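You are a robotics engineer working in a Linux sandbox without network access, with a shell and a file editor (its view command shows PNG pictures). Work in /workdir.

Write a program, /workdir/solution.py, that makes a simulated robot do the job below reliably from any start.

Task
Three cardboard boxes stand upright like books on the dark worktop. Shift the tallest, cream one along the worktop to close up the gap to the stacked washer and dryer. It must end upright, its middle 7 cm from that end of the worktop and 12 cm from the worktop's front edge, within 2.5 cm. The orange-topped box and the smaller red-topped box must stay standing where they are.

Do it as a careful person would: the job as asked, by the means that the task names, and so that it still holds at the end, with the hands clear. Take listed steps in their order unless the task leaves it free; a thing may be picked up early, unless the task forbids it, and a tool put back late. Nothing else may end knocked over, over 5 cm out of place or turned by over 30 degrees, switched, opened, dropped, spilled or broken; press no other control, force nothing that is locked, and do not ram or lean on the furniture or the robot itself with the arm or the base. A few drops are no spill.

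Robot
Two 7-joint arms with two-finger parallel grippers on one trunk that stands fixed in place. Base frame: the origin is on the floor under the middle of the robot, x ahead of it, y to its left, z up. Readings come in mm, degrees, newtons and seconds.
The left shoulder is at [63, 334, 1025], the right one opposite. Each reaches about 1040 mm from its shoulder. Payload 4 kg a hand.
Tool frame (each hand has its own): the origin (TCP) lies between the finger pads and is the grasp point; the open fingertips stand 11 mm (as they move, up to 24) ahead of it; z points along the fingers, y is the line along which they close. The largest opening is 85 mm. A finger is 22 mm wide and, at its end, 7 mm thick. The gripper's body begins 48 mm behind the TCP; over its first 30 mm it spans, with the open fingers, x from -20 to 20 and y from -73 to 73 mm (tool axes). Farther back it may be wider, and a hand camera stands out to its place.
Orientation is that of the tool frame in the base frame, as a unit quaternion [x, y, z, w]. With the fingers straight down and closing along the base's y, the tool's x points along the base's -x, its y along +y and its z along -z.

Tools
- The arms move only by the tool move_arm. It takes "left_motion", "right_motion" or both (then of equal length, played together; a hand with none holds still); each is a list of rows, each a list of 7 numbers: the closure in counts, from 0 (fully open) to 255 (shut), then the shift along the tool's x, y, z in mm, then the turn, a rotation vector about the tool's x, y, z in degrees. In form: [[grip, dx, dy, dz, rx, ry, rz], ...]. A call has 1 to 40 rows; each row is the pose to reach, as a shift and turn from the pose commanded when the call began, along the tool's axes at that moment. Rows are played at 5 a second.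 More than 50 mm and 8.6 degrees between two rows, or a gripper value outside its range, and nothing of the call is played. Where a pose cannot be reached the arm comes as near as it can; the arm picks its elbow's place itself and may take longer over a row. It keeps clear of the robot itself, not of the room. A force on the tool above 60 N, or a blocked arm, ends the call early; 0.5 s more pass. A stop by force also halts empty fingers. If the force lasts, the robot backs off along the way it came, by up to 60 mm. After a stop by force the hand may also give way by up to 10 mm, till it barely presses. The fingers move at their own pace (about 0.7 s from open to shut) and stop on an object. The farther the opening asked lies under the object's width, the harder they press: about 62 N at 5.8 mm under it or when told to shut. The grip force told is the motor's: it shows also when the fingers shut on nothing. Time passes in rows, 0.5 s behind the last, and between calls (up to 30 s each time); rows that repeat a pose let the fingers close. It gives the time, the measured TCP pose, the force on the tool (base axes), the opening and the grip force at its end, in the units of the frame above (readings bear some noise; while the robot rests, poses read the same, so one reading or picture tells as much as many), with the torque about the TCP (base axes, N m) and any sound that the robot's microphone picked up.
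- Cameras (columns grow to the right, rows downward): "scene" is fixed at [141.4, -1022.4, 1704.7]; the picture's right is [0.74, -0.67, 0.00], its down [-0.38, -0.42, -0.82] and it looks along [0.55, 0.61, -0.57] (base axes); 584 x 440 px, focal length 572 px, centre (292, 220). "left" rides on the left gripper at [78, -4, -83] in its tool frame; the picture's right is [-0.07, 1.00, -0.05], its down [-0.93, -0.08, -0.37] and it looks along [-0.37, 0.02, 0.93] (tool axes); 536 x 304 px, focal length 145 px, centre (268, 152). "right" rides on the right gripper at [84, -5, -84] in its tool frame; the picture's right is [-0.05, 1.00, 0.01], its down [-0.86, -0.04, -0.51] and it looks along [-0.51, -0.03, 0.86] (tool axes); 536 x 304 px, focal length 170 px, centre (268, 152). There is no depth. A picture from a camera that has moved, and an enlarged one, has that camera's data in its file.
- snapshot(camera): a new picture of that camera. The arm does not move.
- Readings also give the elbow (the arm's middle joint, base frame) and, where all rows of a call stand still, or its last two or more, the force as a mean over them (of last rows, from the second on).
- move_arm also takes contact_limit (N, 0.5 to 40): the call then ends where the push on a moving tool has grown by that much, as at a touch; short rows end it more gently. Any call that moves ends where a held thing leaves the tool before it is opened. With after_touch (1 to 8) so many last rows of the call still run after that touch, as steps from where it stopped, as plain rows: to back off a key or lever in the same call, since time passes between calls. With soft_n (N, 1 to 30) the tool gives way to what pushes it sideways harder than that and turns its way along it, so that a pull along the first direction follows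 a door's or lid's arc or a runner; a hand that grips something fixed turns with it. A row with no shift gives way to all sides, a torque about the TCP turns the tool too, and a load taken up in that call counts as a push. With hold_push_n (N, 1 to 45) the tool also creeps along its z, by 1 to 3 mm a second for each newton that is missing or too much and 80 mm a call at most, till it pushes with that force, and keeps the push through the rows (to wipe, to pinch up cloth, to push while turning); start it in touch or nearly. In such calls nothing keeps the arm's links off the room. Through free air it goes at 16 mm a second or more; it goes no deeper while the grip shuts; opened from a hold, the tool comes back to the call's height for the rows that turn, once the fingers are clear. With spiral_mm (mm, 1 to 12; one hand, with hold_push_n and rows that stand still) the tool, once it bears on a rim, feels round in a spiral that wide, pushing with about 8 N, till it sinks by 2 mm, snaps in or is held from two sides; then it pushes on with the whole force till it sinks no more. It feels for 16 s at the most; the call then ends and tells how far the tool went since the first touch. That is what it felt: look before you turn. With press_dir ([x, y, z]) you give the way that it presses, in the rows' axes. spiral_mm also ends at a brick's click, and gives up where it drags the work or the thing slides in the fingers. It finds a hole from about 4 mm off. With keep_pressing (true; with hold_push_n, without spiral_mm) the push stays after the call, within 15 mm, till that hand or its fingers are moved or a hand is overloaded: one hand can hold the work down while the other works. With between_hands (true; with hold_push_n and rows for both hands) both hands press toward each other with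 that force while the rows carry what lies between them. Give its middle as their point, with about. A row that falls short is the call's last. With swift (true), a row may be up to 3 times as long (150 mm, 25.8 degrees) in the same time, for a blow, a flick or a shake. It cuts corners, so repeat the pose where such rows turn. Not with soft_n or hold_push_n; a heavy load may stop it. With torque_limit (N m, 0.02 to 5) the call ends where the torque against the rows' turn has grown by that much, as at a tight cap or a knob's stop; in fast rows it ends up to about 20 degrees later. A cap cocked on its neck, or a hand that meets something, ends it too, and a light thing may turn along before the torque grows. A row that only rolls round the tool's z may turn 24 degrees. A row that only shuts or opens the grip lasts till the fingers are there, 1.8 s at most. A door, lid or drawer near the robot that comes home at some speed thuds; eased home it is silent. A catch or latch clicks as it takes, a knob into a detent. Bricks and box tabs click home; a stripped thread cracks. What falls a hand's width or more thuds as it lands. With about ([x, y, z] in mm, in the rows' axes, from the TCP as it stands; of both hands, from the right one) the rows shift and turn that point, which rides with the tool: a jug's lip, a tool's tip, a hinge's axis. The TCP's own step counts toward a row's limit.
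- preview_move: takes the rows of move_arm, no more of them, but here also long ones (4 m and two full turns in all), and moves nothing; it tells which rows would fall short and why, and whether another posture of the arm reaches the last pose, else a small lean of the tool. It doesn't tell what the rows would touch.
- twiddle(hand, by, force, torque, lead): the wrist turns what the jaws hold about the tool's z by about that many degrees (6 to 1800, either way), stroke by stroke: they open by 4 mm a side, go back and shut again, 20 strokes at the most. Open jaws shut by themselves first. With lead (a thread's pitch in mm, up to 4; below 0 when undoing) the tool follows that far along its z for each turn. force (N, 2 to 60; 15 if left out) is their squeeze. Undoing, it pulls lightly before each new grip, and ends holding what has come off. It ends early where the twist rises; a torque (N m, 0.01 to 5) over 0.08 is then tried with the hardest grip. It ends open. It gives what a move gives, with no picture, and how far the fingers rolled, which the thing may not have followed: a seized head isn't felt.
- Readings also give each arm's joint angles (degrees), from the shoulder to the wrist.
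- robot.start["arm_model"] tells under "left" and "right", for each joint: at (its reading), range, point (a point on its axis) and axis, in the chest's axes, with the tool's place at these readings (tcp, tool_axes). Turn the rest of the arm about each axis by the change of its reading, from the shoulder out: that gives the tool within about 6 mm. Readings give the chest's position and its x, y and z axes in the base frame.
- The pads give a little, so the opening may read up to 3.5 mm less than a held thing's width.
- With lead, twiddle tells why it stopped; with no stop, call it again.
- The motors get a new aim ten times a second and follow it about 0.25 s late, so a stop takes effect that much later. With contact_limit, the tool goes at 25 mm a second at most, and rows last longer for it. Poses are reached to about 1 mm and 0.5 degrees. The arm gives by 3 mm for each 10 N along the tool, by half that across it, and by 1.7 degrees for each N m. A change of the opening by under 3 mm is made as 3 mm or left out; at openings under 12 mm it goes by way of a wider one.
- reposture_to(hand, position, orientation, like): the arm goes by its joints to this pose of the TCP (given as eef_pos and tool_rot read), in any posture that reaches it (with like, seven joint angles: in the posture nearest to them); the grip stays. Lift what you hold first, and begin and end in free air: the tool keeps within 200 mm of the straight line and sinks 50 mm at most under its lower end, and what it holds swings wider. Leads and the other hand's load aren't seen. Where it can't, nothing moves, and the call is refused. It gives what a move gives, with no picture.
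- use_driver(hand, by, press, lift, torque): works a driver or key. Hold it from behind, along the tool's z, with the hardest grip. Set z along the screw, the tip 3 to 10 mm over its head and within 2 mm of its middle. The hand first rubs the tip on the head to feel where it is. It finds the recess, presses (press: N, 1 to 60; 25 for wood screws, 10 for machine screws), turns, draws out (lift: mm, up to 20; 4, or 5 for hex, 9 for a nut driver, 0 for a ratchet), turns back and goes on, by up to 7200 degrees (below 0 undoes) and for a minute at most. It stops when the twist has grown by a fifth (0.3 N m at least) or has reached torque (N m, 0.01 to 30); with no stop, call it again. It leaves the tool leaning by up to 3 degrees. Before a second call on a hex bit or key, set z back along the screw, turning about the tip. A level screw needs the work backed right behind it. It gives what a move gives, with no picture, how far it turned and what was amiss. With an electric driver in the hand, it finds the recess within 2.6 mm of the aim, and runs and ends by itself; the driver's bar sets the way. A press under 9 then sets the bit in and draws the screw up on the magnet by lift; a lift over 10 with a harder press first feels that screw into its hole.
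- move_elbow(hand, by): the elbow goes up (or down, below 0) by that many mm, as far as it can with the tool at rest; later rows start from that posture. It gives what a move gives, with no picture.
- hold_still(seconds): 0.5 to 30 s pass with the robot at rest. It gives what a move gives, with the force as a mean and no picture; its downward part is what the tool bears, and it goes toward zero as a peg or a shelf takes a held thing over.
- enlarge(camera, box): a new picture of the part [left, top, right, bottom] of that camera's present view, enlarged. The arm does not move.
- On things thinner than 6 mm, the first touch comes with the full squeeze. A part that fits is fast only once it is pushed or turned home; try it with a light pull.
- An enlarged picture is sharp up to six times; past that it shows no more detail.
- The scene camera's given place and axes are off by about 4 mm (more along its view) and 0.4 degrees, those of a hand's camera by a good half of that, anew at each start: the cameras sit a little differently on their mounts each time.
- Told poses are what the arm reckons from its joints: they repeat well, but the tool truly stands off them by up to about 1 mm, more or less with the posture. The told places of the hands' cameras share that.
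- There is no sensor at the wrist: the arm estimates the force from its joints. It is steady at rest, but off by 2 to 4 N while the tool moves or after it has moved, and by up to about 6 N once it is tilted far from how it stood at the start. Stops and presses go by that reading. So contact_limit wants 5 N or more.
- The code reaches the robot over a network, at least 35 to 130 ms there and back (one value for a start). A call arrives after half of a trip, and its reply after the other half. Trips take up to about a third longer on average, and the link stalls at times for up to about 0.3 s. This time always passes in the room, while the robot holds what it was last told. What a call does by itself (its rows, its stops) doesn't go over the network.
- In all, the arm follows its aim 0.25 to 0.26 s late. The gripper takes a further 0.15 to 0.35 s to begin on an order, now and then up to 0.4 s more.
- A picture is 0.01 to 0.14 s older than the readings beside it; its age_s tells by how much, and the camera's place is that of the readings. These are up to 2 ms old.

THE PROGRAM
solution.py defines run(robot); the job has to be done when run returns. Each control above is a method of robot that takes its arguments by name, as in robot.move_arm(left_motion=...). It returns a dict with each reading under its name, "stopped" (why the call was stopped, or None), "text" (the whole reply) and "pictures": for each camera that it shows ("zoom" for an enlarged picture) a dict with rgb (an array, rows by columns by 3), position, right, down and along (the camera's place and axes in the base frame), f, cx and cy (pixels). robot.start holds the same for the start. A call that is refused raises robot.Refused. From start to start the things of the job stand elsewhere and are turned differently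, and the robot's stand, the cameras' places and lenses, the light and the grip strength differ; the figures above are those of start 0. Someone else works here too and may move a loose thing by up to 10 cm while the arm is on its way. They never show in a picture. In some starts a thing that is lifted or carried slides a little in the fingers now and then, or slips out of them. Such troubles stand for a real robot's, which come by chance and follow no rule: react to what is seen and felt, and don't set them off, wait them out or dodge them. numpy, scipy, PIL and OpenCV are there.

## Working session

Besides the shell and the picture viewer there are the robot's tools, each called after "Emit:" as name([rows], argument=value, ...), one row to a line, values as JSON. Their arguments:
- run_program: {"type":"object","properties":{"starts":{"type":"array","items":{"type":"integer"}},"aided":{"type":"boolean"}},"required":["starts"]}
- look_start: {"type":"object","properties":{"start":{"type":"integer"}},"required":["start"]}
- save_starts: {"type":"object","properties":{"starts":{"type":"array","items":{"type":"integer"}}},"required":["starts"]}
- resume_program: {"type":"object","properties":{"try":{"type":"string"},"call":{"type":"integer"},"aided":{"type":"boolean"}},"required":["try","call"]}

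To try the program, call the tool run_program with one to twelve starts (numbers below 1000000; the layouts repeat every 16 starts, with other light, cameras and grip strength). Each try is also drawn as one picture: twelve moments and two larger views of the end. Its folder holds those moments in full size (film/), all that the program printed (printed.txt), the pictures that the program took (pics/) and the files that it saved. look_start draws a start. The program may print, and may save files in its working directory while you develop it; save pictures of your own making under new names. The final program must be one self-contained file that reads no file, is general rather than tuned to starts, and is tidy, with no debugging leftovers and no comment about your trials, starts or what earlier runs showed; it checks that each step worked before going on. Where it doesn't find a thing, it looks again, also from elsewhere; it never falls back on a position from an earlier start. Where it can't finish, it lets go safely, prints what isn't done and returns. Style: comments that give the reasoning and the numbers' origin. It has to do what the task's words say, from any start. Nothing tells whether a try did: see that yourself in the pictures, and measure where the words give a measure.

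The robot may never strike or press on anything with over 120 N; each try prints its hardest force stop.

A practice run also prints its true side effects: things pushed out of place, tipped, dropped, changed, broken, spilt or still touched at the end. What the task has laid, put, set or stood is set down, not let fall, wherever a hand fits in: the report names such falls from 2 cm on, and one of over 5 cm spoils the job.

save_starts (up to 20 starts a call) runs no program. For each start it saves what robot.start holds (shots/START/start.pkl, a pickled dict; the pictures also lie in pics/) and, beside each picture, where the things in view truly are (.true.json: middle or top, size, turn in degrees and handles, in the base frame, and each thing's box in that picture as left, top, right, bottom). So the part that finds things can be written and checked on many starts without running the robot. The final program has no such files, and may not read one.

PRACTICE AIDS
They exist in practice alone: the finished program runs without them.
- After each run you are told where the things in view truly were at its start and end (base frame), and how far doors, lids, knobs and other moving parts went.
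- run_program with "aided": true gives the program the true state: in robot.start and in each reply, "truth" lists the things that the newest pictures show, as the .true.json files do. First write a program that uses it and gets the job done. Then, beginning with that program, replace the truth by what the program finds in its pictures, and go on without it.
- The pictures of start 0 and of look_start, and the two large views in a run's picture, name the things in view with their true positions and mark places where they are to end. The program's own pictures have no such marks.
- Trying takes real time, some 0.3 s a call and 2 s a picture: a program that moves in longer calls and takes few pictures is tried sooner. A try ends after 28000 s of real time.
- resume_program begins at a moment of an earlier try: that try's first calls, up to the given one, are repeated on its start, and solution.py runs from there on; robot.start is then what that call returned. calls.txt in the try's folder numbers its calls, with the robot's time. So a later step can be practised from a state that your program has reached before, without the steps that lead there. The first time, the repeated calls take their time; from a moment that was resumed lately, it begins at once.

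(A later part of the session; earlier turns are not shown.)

Emit:
run_program(starts=[209,210,211,212,213,214,215,216,217,218,219,220])

```text
start 209: the program ran to its end; ended at 103 s after 46 calls; force stops 0; side effects: none; picture: runs/016_start209/film.png
truly, at the start (base frame, mm): household box middle [747.0, -360.0, 1005.0], turned -10.0 degrees; dark worktop top [802.0, -282.0, 909.0], turned -87.0 degrees; household box middle [849.0, -119.0, 981.0], turned -113.0 degrees; household box middle [798.0, -541.0, 971.0], turned 32.0 degrees
truly, at the end (base frame, mm): household box middle [759.0, 173.0, 1005.0], turned 3.0 degrees; dark worktop top [802.0, -282.0, 909.0], turned -87.0 degrees; household box middle [849.0, -119.0, 981.0], turned -113.0 degrees; household box middle [798.0, -541.0, 971.0], turned 32.0 degrees; washing machine power button middle [633.0, 300.0, 841.0], slid to -0.0 (shut 0.0, open 3.0); tumble dryer door middle [630.0, 568.0, 1385.0], turned to 0.0 degrees (shut 0.0, open 115.0); tumble dryer condenser door middle [623.0, 680.0, 996.0], turned to 0.0 degrees (shut 0.0, open 110.0); washing machine start button middle [633.0, 300.0, 794.0], slid to -0.0 (shut 0.0, open 3.0); mini oven door middle [936.0, -39.0, 1121.0], turned to 0.0 degrees (shut 0.0, open 86.0)
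truly, parts that move: tumble dryer door turns from 0 (shut) to 115 (open) degrees: 0 at the start, 0 to 0 on the way, 0 at the end; tumble dryer condenser door turns from 0 (shut) to 110 (open) degrees: 0 at the start, 0 to 0 on the way, 0 at the end; mini oven door turns from 0 (shut) to 86 (open) degrees: 0 at the start, 0 to 0 on the way, 0 at the end; mini oven temperature dial turns from 0 (shut) to 240 (open) degrees: 0 at the start, 0 to 0 on the way, 0 at the end; mini oven function dial turns from 0 (shut) to 140 (open) degrees: 0 at the start, 0 to 0 on the way, 0 at the end; mini oven timer dial turns from 0 (shut) to 240 (open) degrees: 0 at the start, 0 to 0 on the way, 0 at the end; drill bit case lid turns from 0 (shut) to 100 (open) degrees: 0 at the start, 0 to 0 on the way, 0 at the end; blender speed dial turns from 0 (shut) to 120 (open) degrees: 0 at the start, 0 to 0 on the way, 0 at the end
Done: the cream box stands 72 mm from the worktop's end and 119 mm from its front edge.

start 210: the program ran to its end; ended at 98 s after 45 calls; force stops 0; side effects: none; picture: runs/016_start210/film.png
truly, at the start (base frame, mm): household box middle [771.0, -384.0, 997.0], turned -18.0 degrees; dark worktop top [815.0, -294.0, 902.0], turned -86.0 degrees; household box middle [754.0, -95.0, 973.0], turned -41.0 degrees; household box middle [858.0, -460.0, 964.0], turned 150.0 degrees
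truly, at the end (base frame, mm): household box middle [769.0, 160.0, 997.0], turned 4.0 degrees; dark worktop top [815.0, -294.0, 902.0], turned -86.0 degrees; household box middle [754.0, -95.0, 973.0], turned -41.0 degrees; household box middle [858.0, -460.0, 964.0], turned 150.0 degrees; tumble dryer door middle [633.0, 553.0, 1378.0], turned to 0.0 degrees (shut 0.0, open 115.0); tumble dryer condenser door middle [625.0, 665.0, 990.0], turned to 0.0 degrees (shut 0.0, open 110.0); washing machine start button middle [639.0, 285.0, 787.0], slid to -0.0 (shut 0.0, open 3.0); mini oven door middle [946.0, -49.0, 1114.0], turned to 0.0 degrees (shut 0.0, open 86.0)
truly, parts that move: tumble dryer door turns from 0 (shut) to 115 (open) degrees: 0 at the start, 0 to 0 on the way, 0 at the end; tumble dryer condenser door turns from 0 (shut) to 110 (open) degrees: 0 at the start, 0 to 0 on the way, 0 at the end; mini oven door turns from 0 (shut) to 86 (open) degrees: 0 at the start, 0 to 0 on the way, 0 at the end; mini oven temperature dial turns from 0 (shut) to 240 (open) degrees: 0 at the start, 0 to 0 on the way, 0 at the end; mini oven function dial turns from 0 (shut) to 140 (open) degrees: 0 at the start, 0 to 0 on the way, 0 at the end; mini oven timer dial turns from 0 (shut) to 240 (open) degrees: 0 at the start, 0 to 0 on the way, 0 at the end; drill bit case lid turns from 0 (shut) to 100 (open) degrees: 0 at the start, 0 to 0 on the way, 0 at the end; blender speed dial turns from 0 (shut) to 120 (open) degrees: 0 at the start, 0 to 0 on the way, 0 at the end
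Done: the cream box stands 70 mm from the worktop's end and 120 mm from its front edge.

start 211: the program ran to its end; ended at 99 s after 46 calls; force stops 0; side effects: none; picture: runs/016_start211/film.png
truly, at the start (base frame, mm): household box middle [749.0, -336.0, 1010.0], turned -16.0 degrees; dark worktop top [788.0, -272.0, 915.0], turned -86.0 degrees; household box middle [810.0, 43.0, 987.0], turned 165.0 degrees; household box middle [798.0, -549.0, 977.0], turned -149.0 degrees
truly, at the end (base frame, mm): household box middle [746.0, 185.0, 1010.0], turned 4.0 degrees; dark worktop top [788.0, -272.0, 915.0], turned -86.0 degrees; household box middle [810.0, 43.0, 987.0], turned 165.0 degrees; household box middle [798.0, -549.0, 977.0], turned -149.0 degrees; tumble dryer door middle [607.0, 576.0, 1391.0], turned to 0.0 degrees (shut 0.0, open 115.0); washing machine power button middle [613.0, 308.0, 847.0], slid to -0.0 (shut 0.0, open 3.0); tumble dryer condenser door middle [599.0, 688.0, 1003.0], turned to 0.0 degrees (shut 0.0, open 110.0); washing machine start button middle [613.0, 308.0, 800.0], slid to -0.0 (shut 0.0, open 3.0); mini oven door middle [919.0, -27.0, 1127.0], turned to 0.0 degrees (shut 0.0, open 86.0)
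truly, parts that move: tumble dryer door turns from 0 (shut) to 115 (open) degrees: 0 at the start, 0 to 0 on the way, 0 at the end; tumble dryer condenser door turns from 0 (shut) to 110 (open) degrees: 0 at the start, 0 to 0 on the way, 0 at the end; mini oven temperature dial turns from 0 (shut) to 240 (open) degrees: 0 at the start, 0 to 0 on the way, 0 at the end; mini oven door turns from 0 (shut) to 86 (open) degrees: 0 at the start, 0 to 0 on the way, 0 at the end; washing machine power button slides from 0 (shut) to 3 (open) mm: -0 at the start, -0 to -0 on the way, -0 at the end; mini oven function dial turns from 0 (shut) to 140 (open) degrees: 0 at the start, 0 to 0 on the way, 0 at the end; mini oven timer dial turns from 0 (shut) to 240 (open) degrees: 0 at the start, 0 to 0 on the way, 0 at the end; drill bit case lid turns from 0 (shut) to 100 (open) degrees: 0 at the start, 0 to 0 on the way, 0 at the end
Done: the cream box stands 71 mm from the worktop's end and 120 mm from its front edge.

start 212: the program ran to its end; ended at 87 s after 40 calls; force stops 0; side effects: none; picture: runs/016_start212/film.png
truly, at the start (base frame, mm): household box middle [830.0, -196.0, 1007.0], turned -5.0 degrees; dark worktop top [847.0, -346.0, 914.0], turned -89.0 degrees; household box middle [751.0, -83.0, 984.0], turned -10.0 degrees; household box middle [897.0, -709.0, 974.0], turned 87.0 degrees; washing machine power button middle [705.0, 243.0, 846.0], slid to -0.0 (shut 0.0, open 3.0)
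truly, at the end (base frame, mm): household box middle [828.0, 113.0, 1007.0], turned 0.0 degrees; dark worktop top [847.0, -346.0, 914.0], turned -89.0 degrees; household box middle [751.0, -83.0, 984.0], turned -10.0 degrees; household box middle [897.0, -709.0, 974.0], turned 87.0 degrees; washing machine power button middle [705.0, 243.0, 846.0], slid to -0.0 (shut 0.0, open 3.0); washing machine start button middle [705.0, 243.0, 799.0], slid to -0.0 (shut 0.0, open 3.0); mini oven door middle [992.0, -109.0, 1126.0], turned to 0.0 degrees (shut 0.0, open 86.0); tumble dryer door middle [715.0, 511.0, 1390.0], turned to 0.0 degrees (shut 0.0, open 115.0); tumble dryer condenser door middle [713.0, 623.0, 1001.0], turned to 0.0 degrees (shut 0.0, open 110.0)
truly, parts that move: washing machine power button slides from 0 (shut) to 3 (open) mm: -0 at the start, -0 to -0 on the way, -0 at the end; tumble dryer door turns from 0 (shut) to 115 (open) degrees: 0 at the start, 0 to 0 on the way, 0 at the end; tumble dryer condenser door turns from 0 (shut) to 110 (open) degrees: 0 at the start, 0 to 0 on the way, 0 at the end; mini oven door turns from 0 (shut) to 86 (open) degrees: 0 at the start, 0 to 0 on the way, 0 at the end; mini oven temperature dial turns from 0 (shut) to 240 (open) degrees: 0 at the start, 0 to 0 on the way, 0 at the end; mini oven function dial turns from 0 (shut) to 140 (open) degrees: 0 at the start, 0 to 0 on the way, 0 at the end; mini oven timer dial turns from 0 (shut) to 240 (open) degrees: 0 at the start, 0 to 0 on the way, 0 at the end; worktop drawer slides from 0 (shut) to 400 (open) mm: 0 at the start, 0 to 0 on the way, 0 at the end
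Done: the cream box stands 70 mm from the worktop's end and 119 mm from its front edge.

start 213: the program ran to its end; ended at 80 s after 38 calls; force stops 0; side effects: none; picture: runs/016_start213/film.png
truly, at the start (base frame, mm): household box middle [844.0, -209.0, 997.0], turned -34.0 degrees; dark worktop top [820.0, -403.0, 904.0], turned -95.0 degrees; household box middle [870.0, -60.0, 974.0], turned 17.0 degrees; household box middle [880.0, -551.0, 965.0], turned -60.0 degrees; washing machine power button middle [737.0, 197.0, 836.0], slid to -0.0 (shut 0.0, open 3.0); washing machine start button middle [737.0, 197.0, 789.0], slid to -0.0 (shut 0.0, open 3.0)
truly, at the end (base frame, mm): household box middle [848.0, 56.0, 997.0], turned -5.0 degrees; dark worktop top [820.0, -403.0, 904.0], turned -95.0 degrees; household box middle [870.0, -60.0, 974.0], turned 17.0 degrees; household box middle [880.0, -551.0, 965.0], turned -60.0 degrees; washing machine power button middle [737.0, 197.0, 836.0], slid to -0.0 (shut 0.0, open 3.0); washing machine start button middle [737.0, 197.0, 789.0], slid to -0.0 (shut 0.0, open 3.0); mini oven door middle [988.0, -182.0, 1116.0], turned to 0.0 degrees (shut 0.0, open 86.0)
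truly, parts that move: washing machine power button slides from 0 (shut) to 3 (open) mm: -0 at the start, -0 to -0 on the way, -0 at the end; washing machine start button slides from 0 (shut) to 3 (open) mm: -0 at the start, -0 to -0 on the way, -0 at the end; mini oven door turns from 0 (shut) to 86 (open) degrees: 0 at the start, 0 to 0 on the way, 0 at the end; mini oven temperature dial turns from 0 (shut) to 240 (open) degrees: 0 at the start, 0 to 0 on the way, 0 at the end; mini oven function dial turns from 0 (shut) to 140 (open) degrees: 0 at the start, 0 to 0 on the way, 0 at the end; mini oven timer dial turns from 0 (shut) to 240 (open) degrees: 0 at the start, 0 to 0 on the way, 0 at the end; mini oven rack slides from 0 (shut) to 140 (open) mm: 0 at the start, 0 to 0 on the way, 0 at the end; worktop drawer slides from 0 (shut) to 400 (open) mm: 0 at the start, 0 to 0 on the way, 0 at the end
Done: the cream box stands 71 mm from the worktop's end and 122 mm from its front edge.

start 214: the program ran to its end; ended at 84 s after 40 calls; force stops 0; side effects: none; picture: runs/016_start214/film.png
truly, at the start (base frame, mm): household box middle [780.0, -242.0, 997.0], turned 5.0 degrees; dark worktop top [752.0, -387.0, 901.0], turned -91.0 degrees; household box middle [838.0, -68.0, 973.0], turned 155.0 degrees; household box middle [685.0, -683.0, 963.0], turned -58.0 degrees; washing machine power button middle [628.0, 205.0, 832.0], slid to -0.0 (shut 0.0, open 3.0); washing machine start button middle [628.0, 205.0, 786.0], slid to -0.0 (shut 0.0, open 3.0)
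truly, at the end (base frame, mm): household box middle [747.0, 74.0, 997.0], turned -1.0 degrees; dark worktop top [752.0, -387.0, 901.0], turned -91.0 degrees; household box middle [838.0, -68.0, 973.0], turned 155.0 degrees; household box middle [685.0, -683.0, 963.0], turned -58.0 degrees; tumble dryer door middle [645.0, 473.0, 1376.0], turned to 0.0 degrees (shut 0.0, open 115.0); washing machine power button middle [628.0, 205.0, 832.0], slid to -0.0 (shut 0.0, open 3.0); tumble dryer condenser door middle [647.0, 585.0, 988.0], turned to 0.0 degrees (shut 0.0, open 110.0); washing machine start button middle [628.0, 205.0, 786.0], slid to -0.0 (shut 0.0, open 3.0); mini oven door middle [904.0, -155.0, 1113.0], turned to 0.0 degrees (shut 0.0, open 86.0)
truly, parts that move: washing machine power button slides from 0 (shut) to 3 (open) mm: -0 at the start, -0 to -0 on the way, -0 at the end; washing machine start button slides from 0 (shut) to 3 (open) mm: -0 at the start, -0 to -0 on the way, -0 at the end; tumble dryer door turns from 0 (shut) to 115 (open) degrees: 0 at the start, 0 to 0 on the way, 0 at the end; tumble dryer condenser door turns from 0 (shut) to 110 (open) degrees: 0 at the start, 0 to 0 on the way, 0 at the end; mini oven temperature dial turns from 0 (shut) to 240 (open) degrees: 0 at the start, 0 to 0 on the way, 0 at the end; mini oven function dial turns from 0 (shut) to 140 (open) degrees: 0 at the start, 0 to 0 on the way, 0 at the end; mini oven door turns from 0 (shut) to 86 (open) degrees: 0 at the start, 0 to 0 on the way, 0 at the end; mini oven timer dial turns from 0 (shut) to 240 (open) degrees: 0 at the start, 0 to 0 on the way, 0 at the end
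Done: the cream box stands 69 mm from the worktop's end and 121 mm from its front edge.

start 215: the program ran to its end; ended at 90 s after 46 calls; force stops 0; side effects: none; picture: runs/016_start215/film.png
truly, at the start (base frame, mm): household box middle [848.0, -368.0, 1000.0], turned -12.0 degrees; dark worktop top [849.0, -265.0, 907.0], turned -86.0 degrees; household box middle [745.0, -250.0, 977.0], turned -93.0 degrees; household box middle [884.0, -561.0, 968.0], turned -48.0 degrees
truly, at the end (base frame, mm): household box middle [800.0, 190.0, 1000.0], turned 4.0 degrees; dark worktop top [849.0, -265.0, 907.0], turned -86.0 degrees; household box middle [745.0, -250.0, 977.0], turned -93.0 degrees; household box middle [884.0, -561.0, 968.0], turned -48.0 degrees; washing machine power button middle [668.0, 313.0, 839.0], slid to -0.0 (shut 0.0, open 3.0); tumble dryer door middle [660.0, 581.0, 1383.0], turned to 0.0 degrees (shut 0.0, open 115.0); washing machine start button middle [668.0, 313.0, 792.0], slid to -0.0 (shut 0.0, open 3.0); mini oven door middle [978.0, -19.0, 1119.0], turned to 0.0 degrees (shut 0.0, open 86.0); tumble dryer condenser door middle [650.0, 693.0, 994.0], turned to 0.0 degrees (shut 0.0, open 110.0)
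truly, parts that move: tumble dryer door turns from 0 (shut) to 115 (open) degrees: 0 at the start, 0 to 0 on the way, 0 at the end; tumble dryer condenser door turns from 0 (shut) to 110 (open) degrees: 0 at the start, 0 to 0 on the way, 0 at the end; mini oven door turns from 0 (shut) to 86 (open) degrees: 0 at the start, 0 to 0 on the way, 0 at the end; washing machine power button slides from 0 (shut) to 3 (open) mm: -0 at the start, -0 to -0 on the way, -0 at the end; mini oven temperature dial turns from 0 (shut) to 240 (open) degrees: 0 at the start, 0 to 0 on the way, 0 at the end; mini oven function dial turns from 0 (shut) to 140 (open) degrees: 0 at the start, 0 to 0 on the way, 0 at the end; mini oven timer dial turns from 0 (shut) to 240 (open) degrees: 0 at the start, 0 to 0 on the way, 0 at the end; drill bit case lid turns from 0 (shut) to 100 (open) degrees: 0 at the start, 0 to 0 on the way, 0 at the end
Done: the cream box stands 72 mm from the worktop's end and 122 mm from its front edge.

start 216: the program ran to its end; ended at 100 s after 45 calls; force stops 0; side effects: none; picture: runs/016_start216/film.png
truly, at the start (base frame, mm): household box middle [759.0, -507.0, 996.0], turned -22.0 degrees; dark worktop top [836.0, -375.0, 899.0], turned -93.0 degrees; household box middle [800.0, -200.0, 972.0], turned 61.0 degrees; household box middle [805.0, -710.0, 962.0], turned -143.0 degrees
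truly, at the end (base frame, mm): household box middle [847.0, 83.0, 996.0], turned -4.0 degrees; dark worktop top [836.0, -375.0, 899.0], turned -93.0 degrees; household box middle [800.0, -200.0, 972.0], turned 61.0 degrees; household box middle [805.0, -710.0, 962.0], turned -143.0 degrees; washing machine power button middle [732.0, 222.0, 831.0], slid to -0.0 (shut 0.0, open 3.0); washing machine start button middle [732.0, 222.0, 784.0], slid to -0.0 (shut 0.0, open 3.0); mini oven door middle [996.0, -147.0, 1111.0], turned to 0.0 degrees (shut 0.0, open 86.0)
truly, parts that move: mini oven door turns from 0 (shut) to 86 (open) degrees: 0 at the start, 0 to 0 on the way, 0 at the end; mini oven temperature dial turns from 0 (shut) to 240 (open) degrees: 0 at the start, 0 to 0 on the way, 0 at the end; mini oven function dial turns from 0 (shut) to 140 (open) degrees: 0 at the start, 0 to 0 on the way, 0 at the end; mini oven timer dial turns from 0 (shut) to 240 (open) degrees: 0 at the start, 0 to 0 on the way, 0 at the end; blender speed dial turns from 0 (shut) to 120 (open) degrees: 0 at the start, 0 to 0 on the way, 0 at the end; drill bit case lid turns from 0 (shut) to 100 (open) degrees: 0 at the start, 0 to 0 on the way, 0 at the end; worktop drawer slides from 0 (shut) to 400 (open) mm: 0 at the start, 0 to 0 on the way, 0 at the end; mini oven rack slides from 0 (shut) to 140 (open) mm: 0 at the start, 0 to 0 on the way, 0 at the end
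Done: the cream box stands 70 mm from the worktop's end and 122 mm from its front edge.

start 217: the program ran to its end; ended at 100 s after 44 calls; force stops 0; side effects: none; picture: runs/016_start217/film.png
truly, at the start (base frame, mm): household box middle [733.0, -364.0, 998.0], turned -10.0 degrees; dark worktop top [812.0, -359.0, 904.0], turned -95.0 degrees; household box middle [773.0, -51.0, 975.0], turned 130.0 degrees; household box middle [856.0, -646.0, 965.0], turned 17.0 degrees
truly, at the end (base frame, mm): household box middle [835.0, 99.0, 998.0], turned -5.0 degrees; dark worktop top [812.0, -359.0, 904.0], turned -95.0 degrees; household box middle [773.0, -51.0, 975.0], turned 130.0 degrees; household box middle [856.0, -646.0, 965.0], turned 17.0 degrees; washing machine power button middle [727.0, 240.0, 836.0], slid to -0.0 (shut 0.0, open 3.0); washing machine start button middle [727.0, 240.0, 789.0], slid to -0.0 (shut 0.0, open 3.0); mini oven door middle [979.0, -138.0, 1116.0], turned to 0.0 degrees (shut 0.0, open 86.0)
truly, parts that move: mini oven door turns from 0 (shut) to 86 (open) degrees: 0 at the start, 0 to 0 on the way, 0 at the end; mini oven temperature dial turns from 0 (shut) to 240 (open) degrees: 0 at the start, 0 to 0 on the way, 0 at the end; mini oven function dial turns from 0 (shut) to 140 (open) degrees: 0 at the start, 0 to 0 on the way, 0 at the end; mini oven timer dial turns from 0 (shut) to 240 (open) degrees: 0 at the start, 0 to 0 on the way, 0 at the end; worktop drawer slides from 0 (shut) to 400 (open) mm: 0 at the start, 0 to 0 on the way, 0 at the end; drill bit case lid turns from 0 (shut) to 100 (open) degrees: 0 at the start, 0 to 0 on the way, 0 at the end; blender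 speed dial turns from 0 (shut) to 120 (open) degrees: 0 at the start, 0 to 0 on the way, 0 at the end; mini oven rack slides from 0 (shut) to 140 (open) mm: 0 at the start, 0 to 0 on the way, 0 at the end
Done: the cream box stands 69 mm from the worktop's end and 120 mm from its front edge.

start 218: the program ran to its end; ended at 91 s after 42 calls; force stops 0; side effects: none; picture: runs/016_start218/film.png
truly, at the start (base frame, mm): household box middle [684.0, -341.0, 1001.0], turned 3.0 degrees; dark worktop top [806.0, -353.0, 904.0], turned -89.0 degrees; household box middle [876.0, -111.0, 976.0], turned -77.0 degrees; household box middle [712.0, -465.0, 967.0], turned -47.0 degrees; washing machine power button middle [654.0, 233.0, 836.0], slid to -0.0 (shut 0.0, open 3.0)
truly, at the end (base frame, mm): household box middle [783.0, 103.0, 1001.0], turned 1.0 degrees; dark worktop top [806.0, -353.0, 904.0], turned -89.0 degrees; household box middle [876.0, -111.0, 976.0], turned -77.0 degrees; household box middle [712.0, -465.0, 967.0], turned -47.0 degrees; washing machine power button middle [654.0, 233.0, 836.0], slid to -0.0 (shut 0.0, open 3.0); tumble dryer door middle [659.0, 501.0, 1380.0], turned to 0.0 degrees (shut 0.0, open 115.0); tumble dryer condenser door middle [655.0, 613.0, 991.0], turned to 0.0 degrees (shut 0.0, open 110.0); washing machine start button middle [654.0, 233.0, 789.0], slid to -0.0 (shut 0.0, open 3.0); mini oven door middle [947.0, -114.0, 1116.0], turned to 0.0 degrees (shut 0.0, open 86.0)
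truly, parts that move: washing machine power button slides from 0 (shut) to 3 (open) mm: -0 at the start, -0 to -0 on the way, -0 at the end; tumble dryer door turns from 0 (shut) to 115 (open) degrees: 0 at the start, 0 to 0 on the way, 0 at the end; tumble dryer condenser door turns from 0 (shut) to 110 (open) degrees: 0 at the start, 0 to 0 on the way, 0 at the end; mini oven door turns from 0 (shut) to 86 (open) degrees: 0 at the start, 0 to 0 on the way, 0 at the end; mini oven temperature dial turns from 0 (shut) to 240 (open) degrees: 0 at the start, 0 to 0 on the way, 0 at the end; mini oven function dial turns from 0 (shut) to 140 (open) degrees: 0 at the start, 0 to 0 on the way, 0 at the end; mini oven timer dial turns from 0 (shut) to 240 (open) degrees: 0 at the start, 0 to 0 on the way, 0 at the end; worktop drawer slides from 0 (shut) to 400 (open) mm: 0 at the start, 0 to 0 on the way, 0 at the end
Done: the cream box stands 71 mm from the worktop's end and 122 mm from its front edge.

start 219: the program ran to its end; ended at 78 s after 39 calls; force stops 0; side effects: none; picture: runs/016_start219/film.png
truly, at the start (base frame, mm): household box middle [782.0, -31.0, 996.0], turned -17.0 degrees; dark worktop top [882.0, -281.0, 902.0], turned -84.0 degrees; household box middle [836.0, 64.0, 973.0], turned 142.0 degrees; household box middle [827.0, -362.0, 963.0], turned 111.0 degrees
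truly, at the end (base frame, mm): household box middle [818.0, 172.0, 996.0], turned 6.0 degrees; dark worktop top [882.0, -281.0, 902.0], turned -84.0 degrees; household box middle [836.0, 64.0, 973.0], turned 142.0 degrees; household box middle [827.0, -362.0, 963.0], turned 111.0 degrees; washing machine power button middle [679.0, 290.0, 834.0], slid to -0.0 (shut 0.0, open 3.0); tumble dryer door middle [661.0, 558.0, 1378.0], turned to 0.0 degrees (shut 0.0, open 115.0); washing machine start button middle [679.0, 290.0, 787.0], slid to -0.0 (shut 0.0, open 3.0); tumble dryer condenser door middle [648.0, 669.0, 990.0], turned to 0.0 degrees (shut 0.0, open 110.0); mini oven door middle [1001.0, -30.0, 1114.0], turned to 0.0 degrees (shut 0.0, open 86.0)
truly, parts that move: tumble dryer door turns from 0 (shut) to 115 (open) degrees: 0 at the start, 0 to 0 on the way, 0 at the end; tumble dryer condenser door turns from 0 (shut) to 110 (open) degrees: 0 at the start, 0 to 0 on the way, 0 at the end; mini oven door turns from 0 (shut) to 86 (open) degrees: 0 at the start, 0 to 0 on the way, 0 at the end; mini oven temperature dial turns from 0 (shut) to 240 (open) degrees: 0 at the start, 0 to 0 on the way, 0 at the end; mini oven function dial turns from 0 (shut) to 140 (open) degrees: 0 at the start, 0 to 0 on the way, 0 at the end; mini oven timer dial turns from 0 (shut) to 240 (open) degrees: 0 at the start, 0 to 0 on the way, 0 at the end; washing machine power button slides from 0 (shut) to 3 (open) mm: -0 at the start, -0 to -0 on the way, -0 at the end; washing machine start button slides from 0 (shut) to 3 (open) mm: -0 at the start, -0 to -0 on the way, -0 at the end
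Done: the cream box stands 71 mm from the worktop's end and 121 mm from its front edge.

start 220: the program ran to its end; ended at 105 s after 46 calls; force stops 0; side effects: none; picture: runs/016_start220/film.png
truly, at the start (base frame, mm): household box middle [731.0, -369.0, 1000.0], turned -8.0 degrees; dark worktop top [768.0, -276.0, 906.0], turned -88.0 degrees; household box middle [674.0, 60.0, 977.0], turned -32.0 degrees; household box middle [810.0, -679.0, 967.0], turned -135.0 degrees
truly, at the end (base frame, mm): household box middle [741.0, 181.0, 1000.0], turned 2.0 degrees; dark worktop top [768.0, -276.0, 906.0], turned -88.0 degrees; household box middle [674.0, 60.0, 977.0], turned -32.0 degrees; household box middle [810.0, -679.0, 967.0], turned -135.0 degrees; tumble dryer door middle [620.0, 579.0, 1382.0], turned to 0.0 degrees (shut 0.0, open 115.0); washing machine power button middle [615.0, 311.0, 838.0], slid to -0.0 (shut 0.0, open 3.0); tumble dryer condenser door middle [616.0, 690.0, 993.0], turned to 0.0 degrees (shut 0.0, open 110.0); washing machine start button middle [615.0, 311.0, 791.0], slid to -0.0 (shut 0.0, open 3.0); mini oven door middle [908.0, -36.0, 1118.0], turned to 0.0 degrees (shut 0.0, open 86.0)
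truly, parts that move: tumble dryer door turns from 0 (shut) to 115 (open) degrees: 0 at the start, 0 to 0 on the way, 0 at the end; tumble dryer condenser door turns from 0 (shut) to 110 (open) degrees: 0 at the start, 0 to 0 on the way, 0 at the end; mini oven temperature dial turns from 0 (shut) to 240 (open) degrees: 0 at the start, 0 to 0 on the way, 0 at the end; mini oven function dial turns from 0 (shut) to 140 (open) degrees: 0 at the start, 0 to 0 on the way, 0 at the end; mini oven door turns from 0 (shut) to 86 (open) degrees: 0 at the start, 0 to 0 on the way, 0 at the end; washing machine power button slides from 0 (shut) to 3 (open) mm: -0 at the start, -0 to -0 on the way, -0 at the end; mini oven timer dial turns from 0 (shut) to 240 (open) degrees: 0 at the start, 0 to 0 on the way, 0 at the end; drill bit case lid turns from 0 (shut) to 100 (open) degrees: 0 at the start, 0 to 0 on the way, 0 at the end
Done: the cream box stands 72 mm from the worktop's end and 122 mm from its front edge.
```

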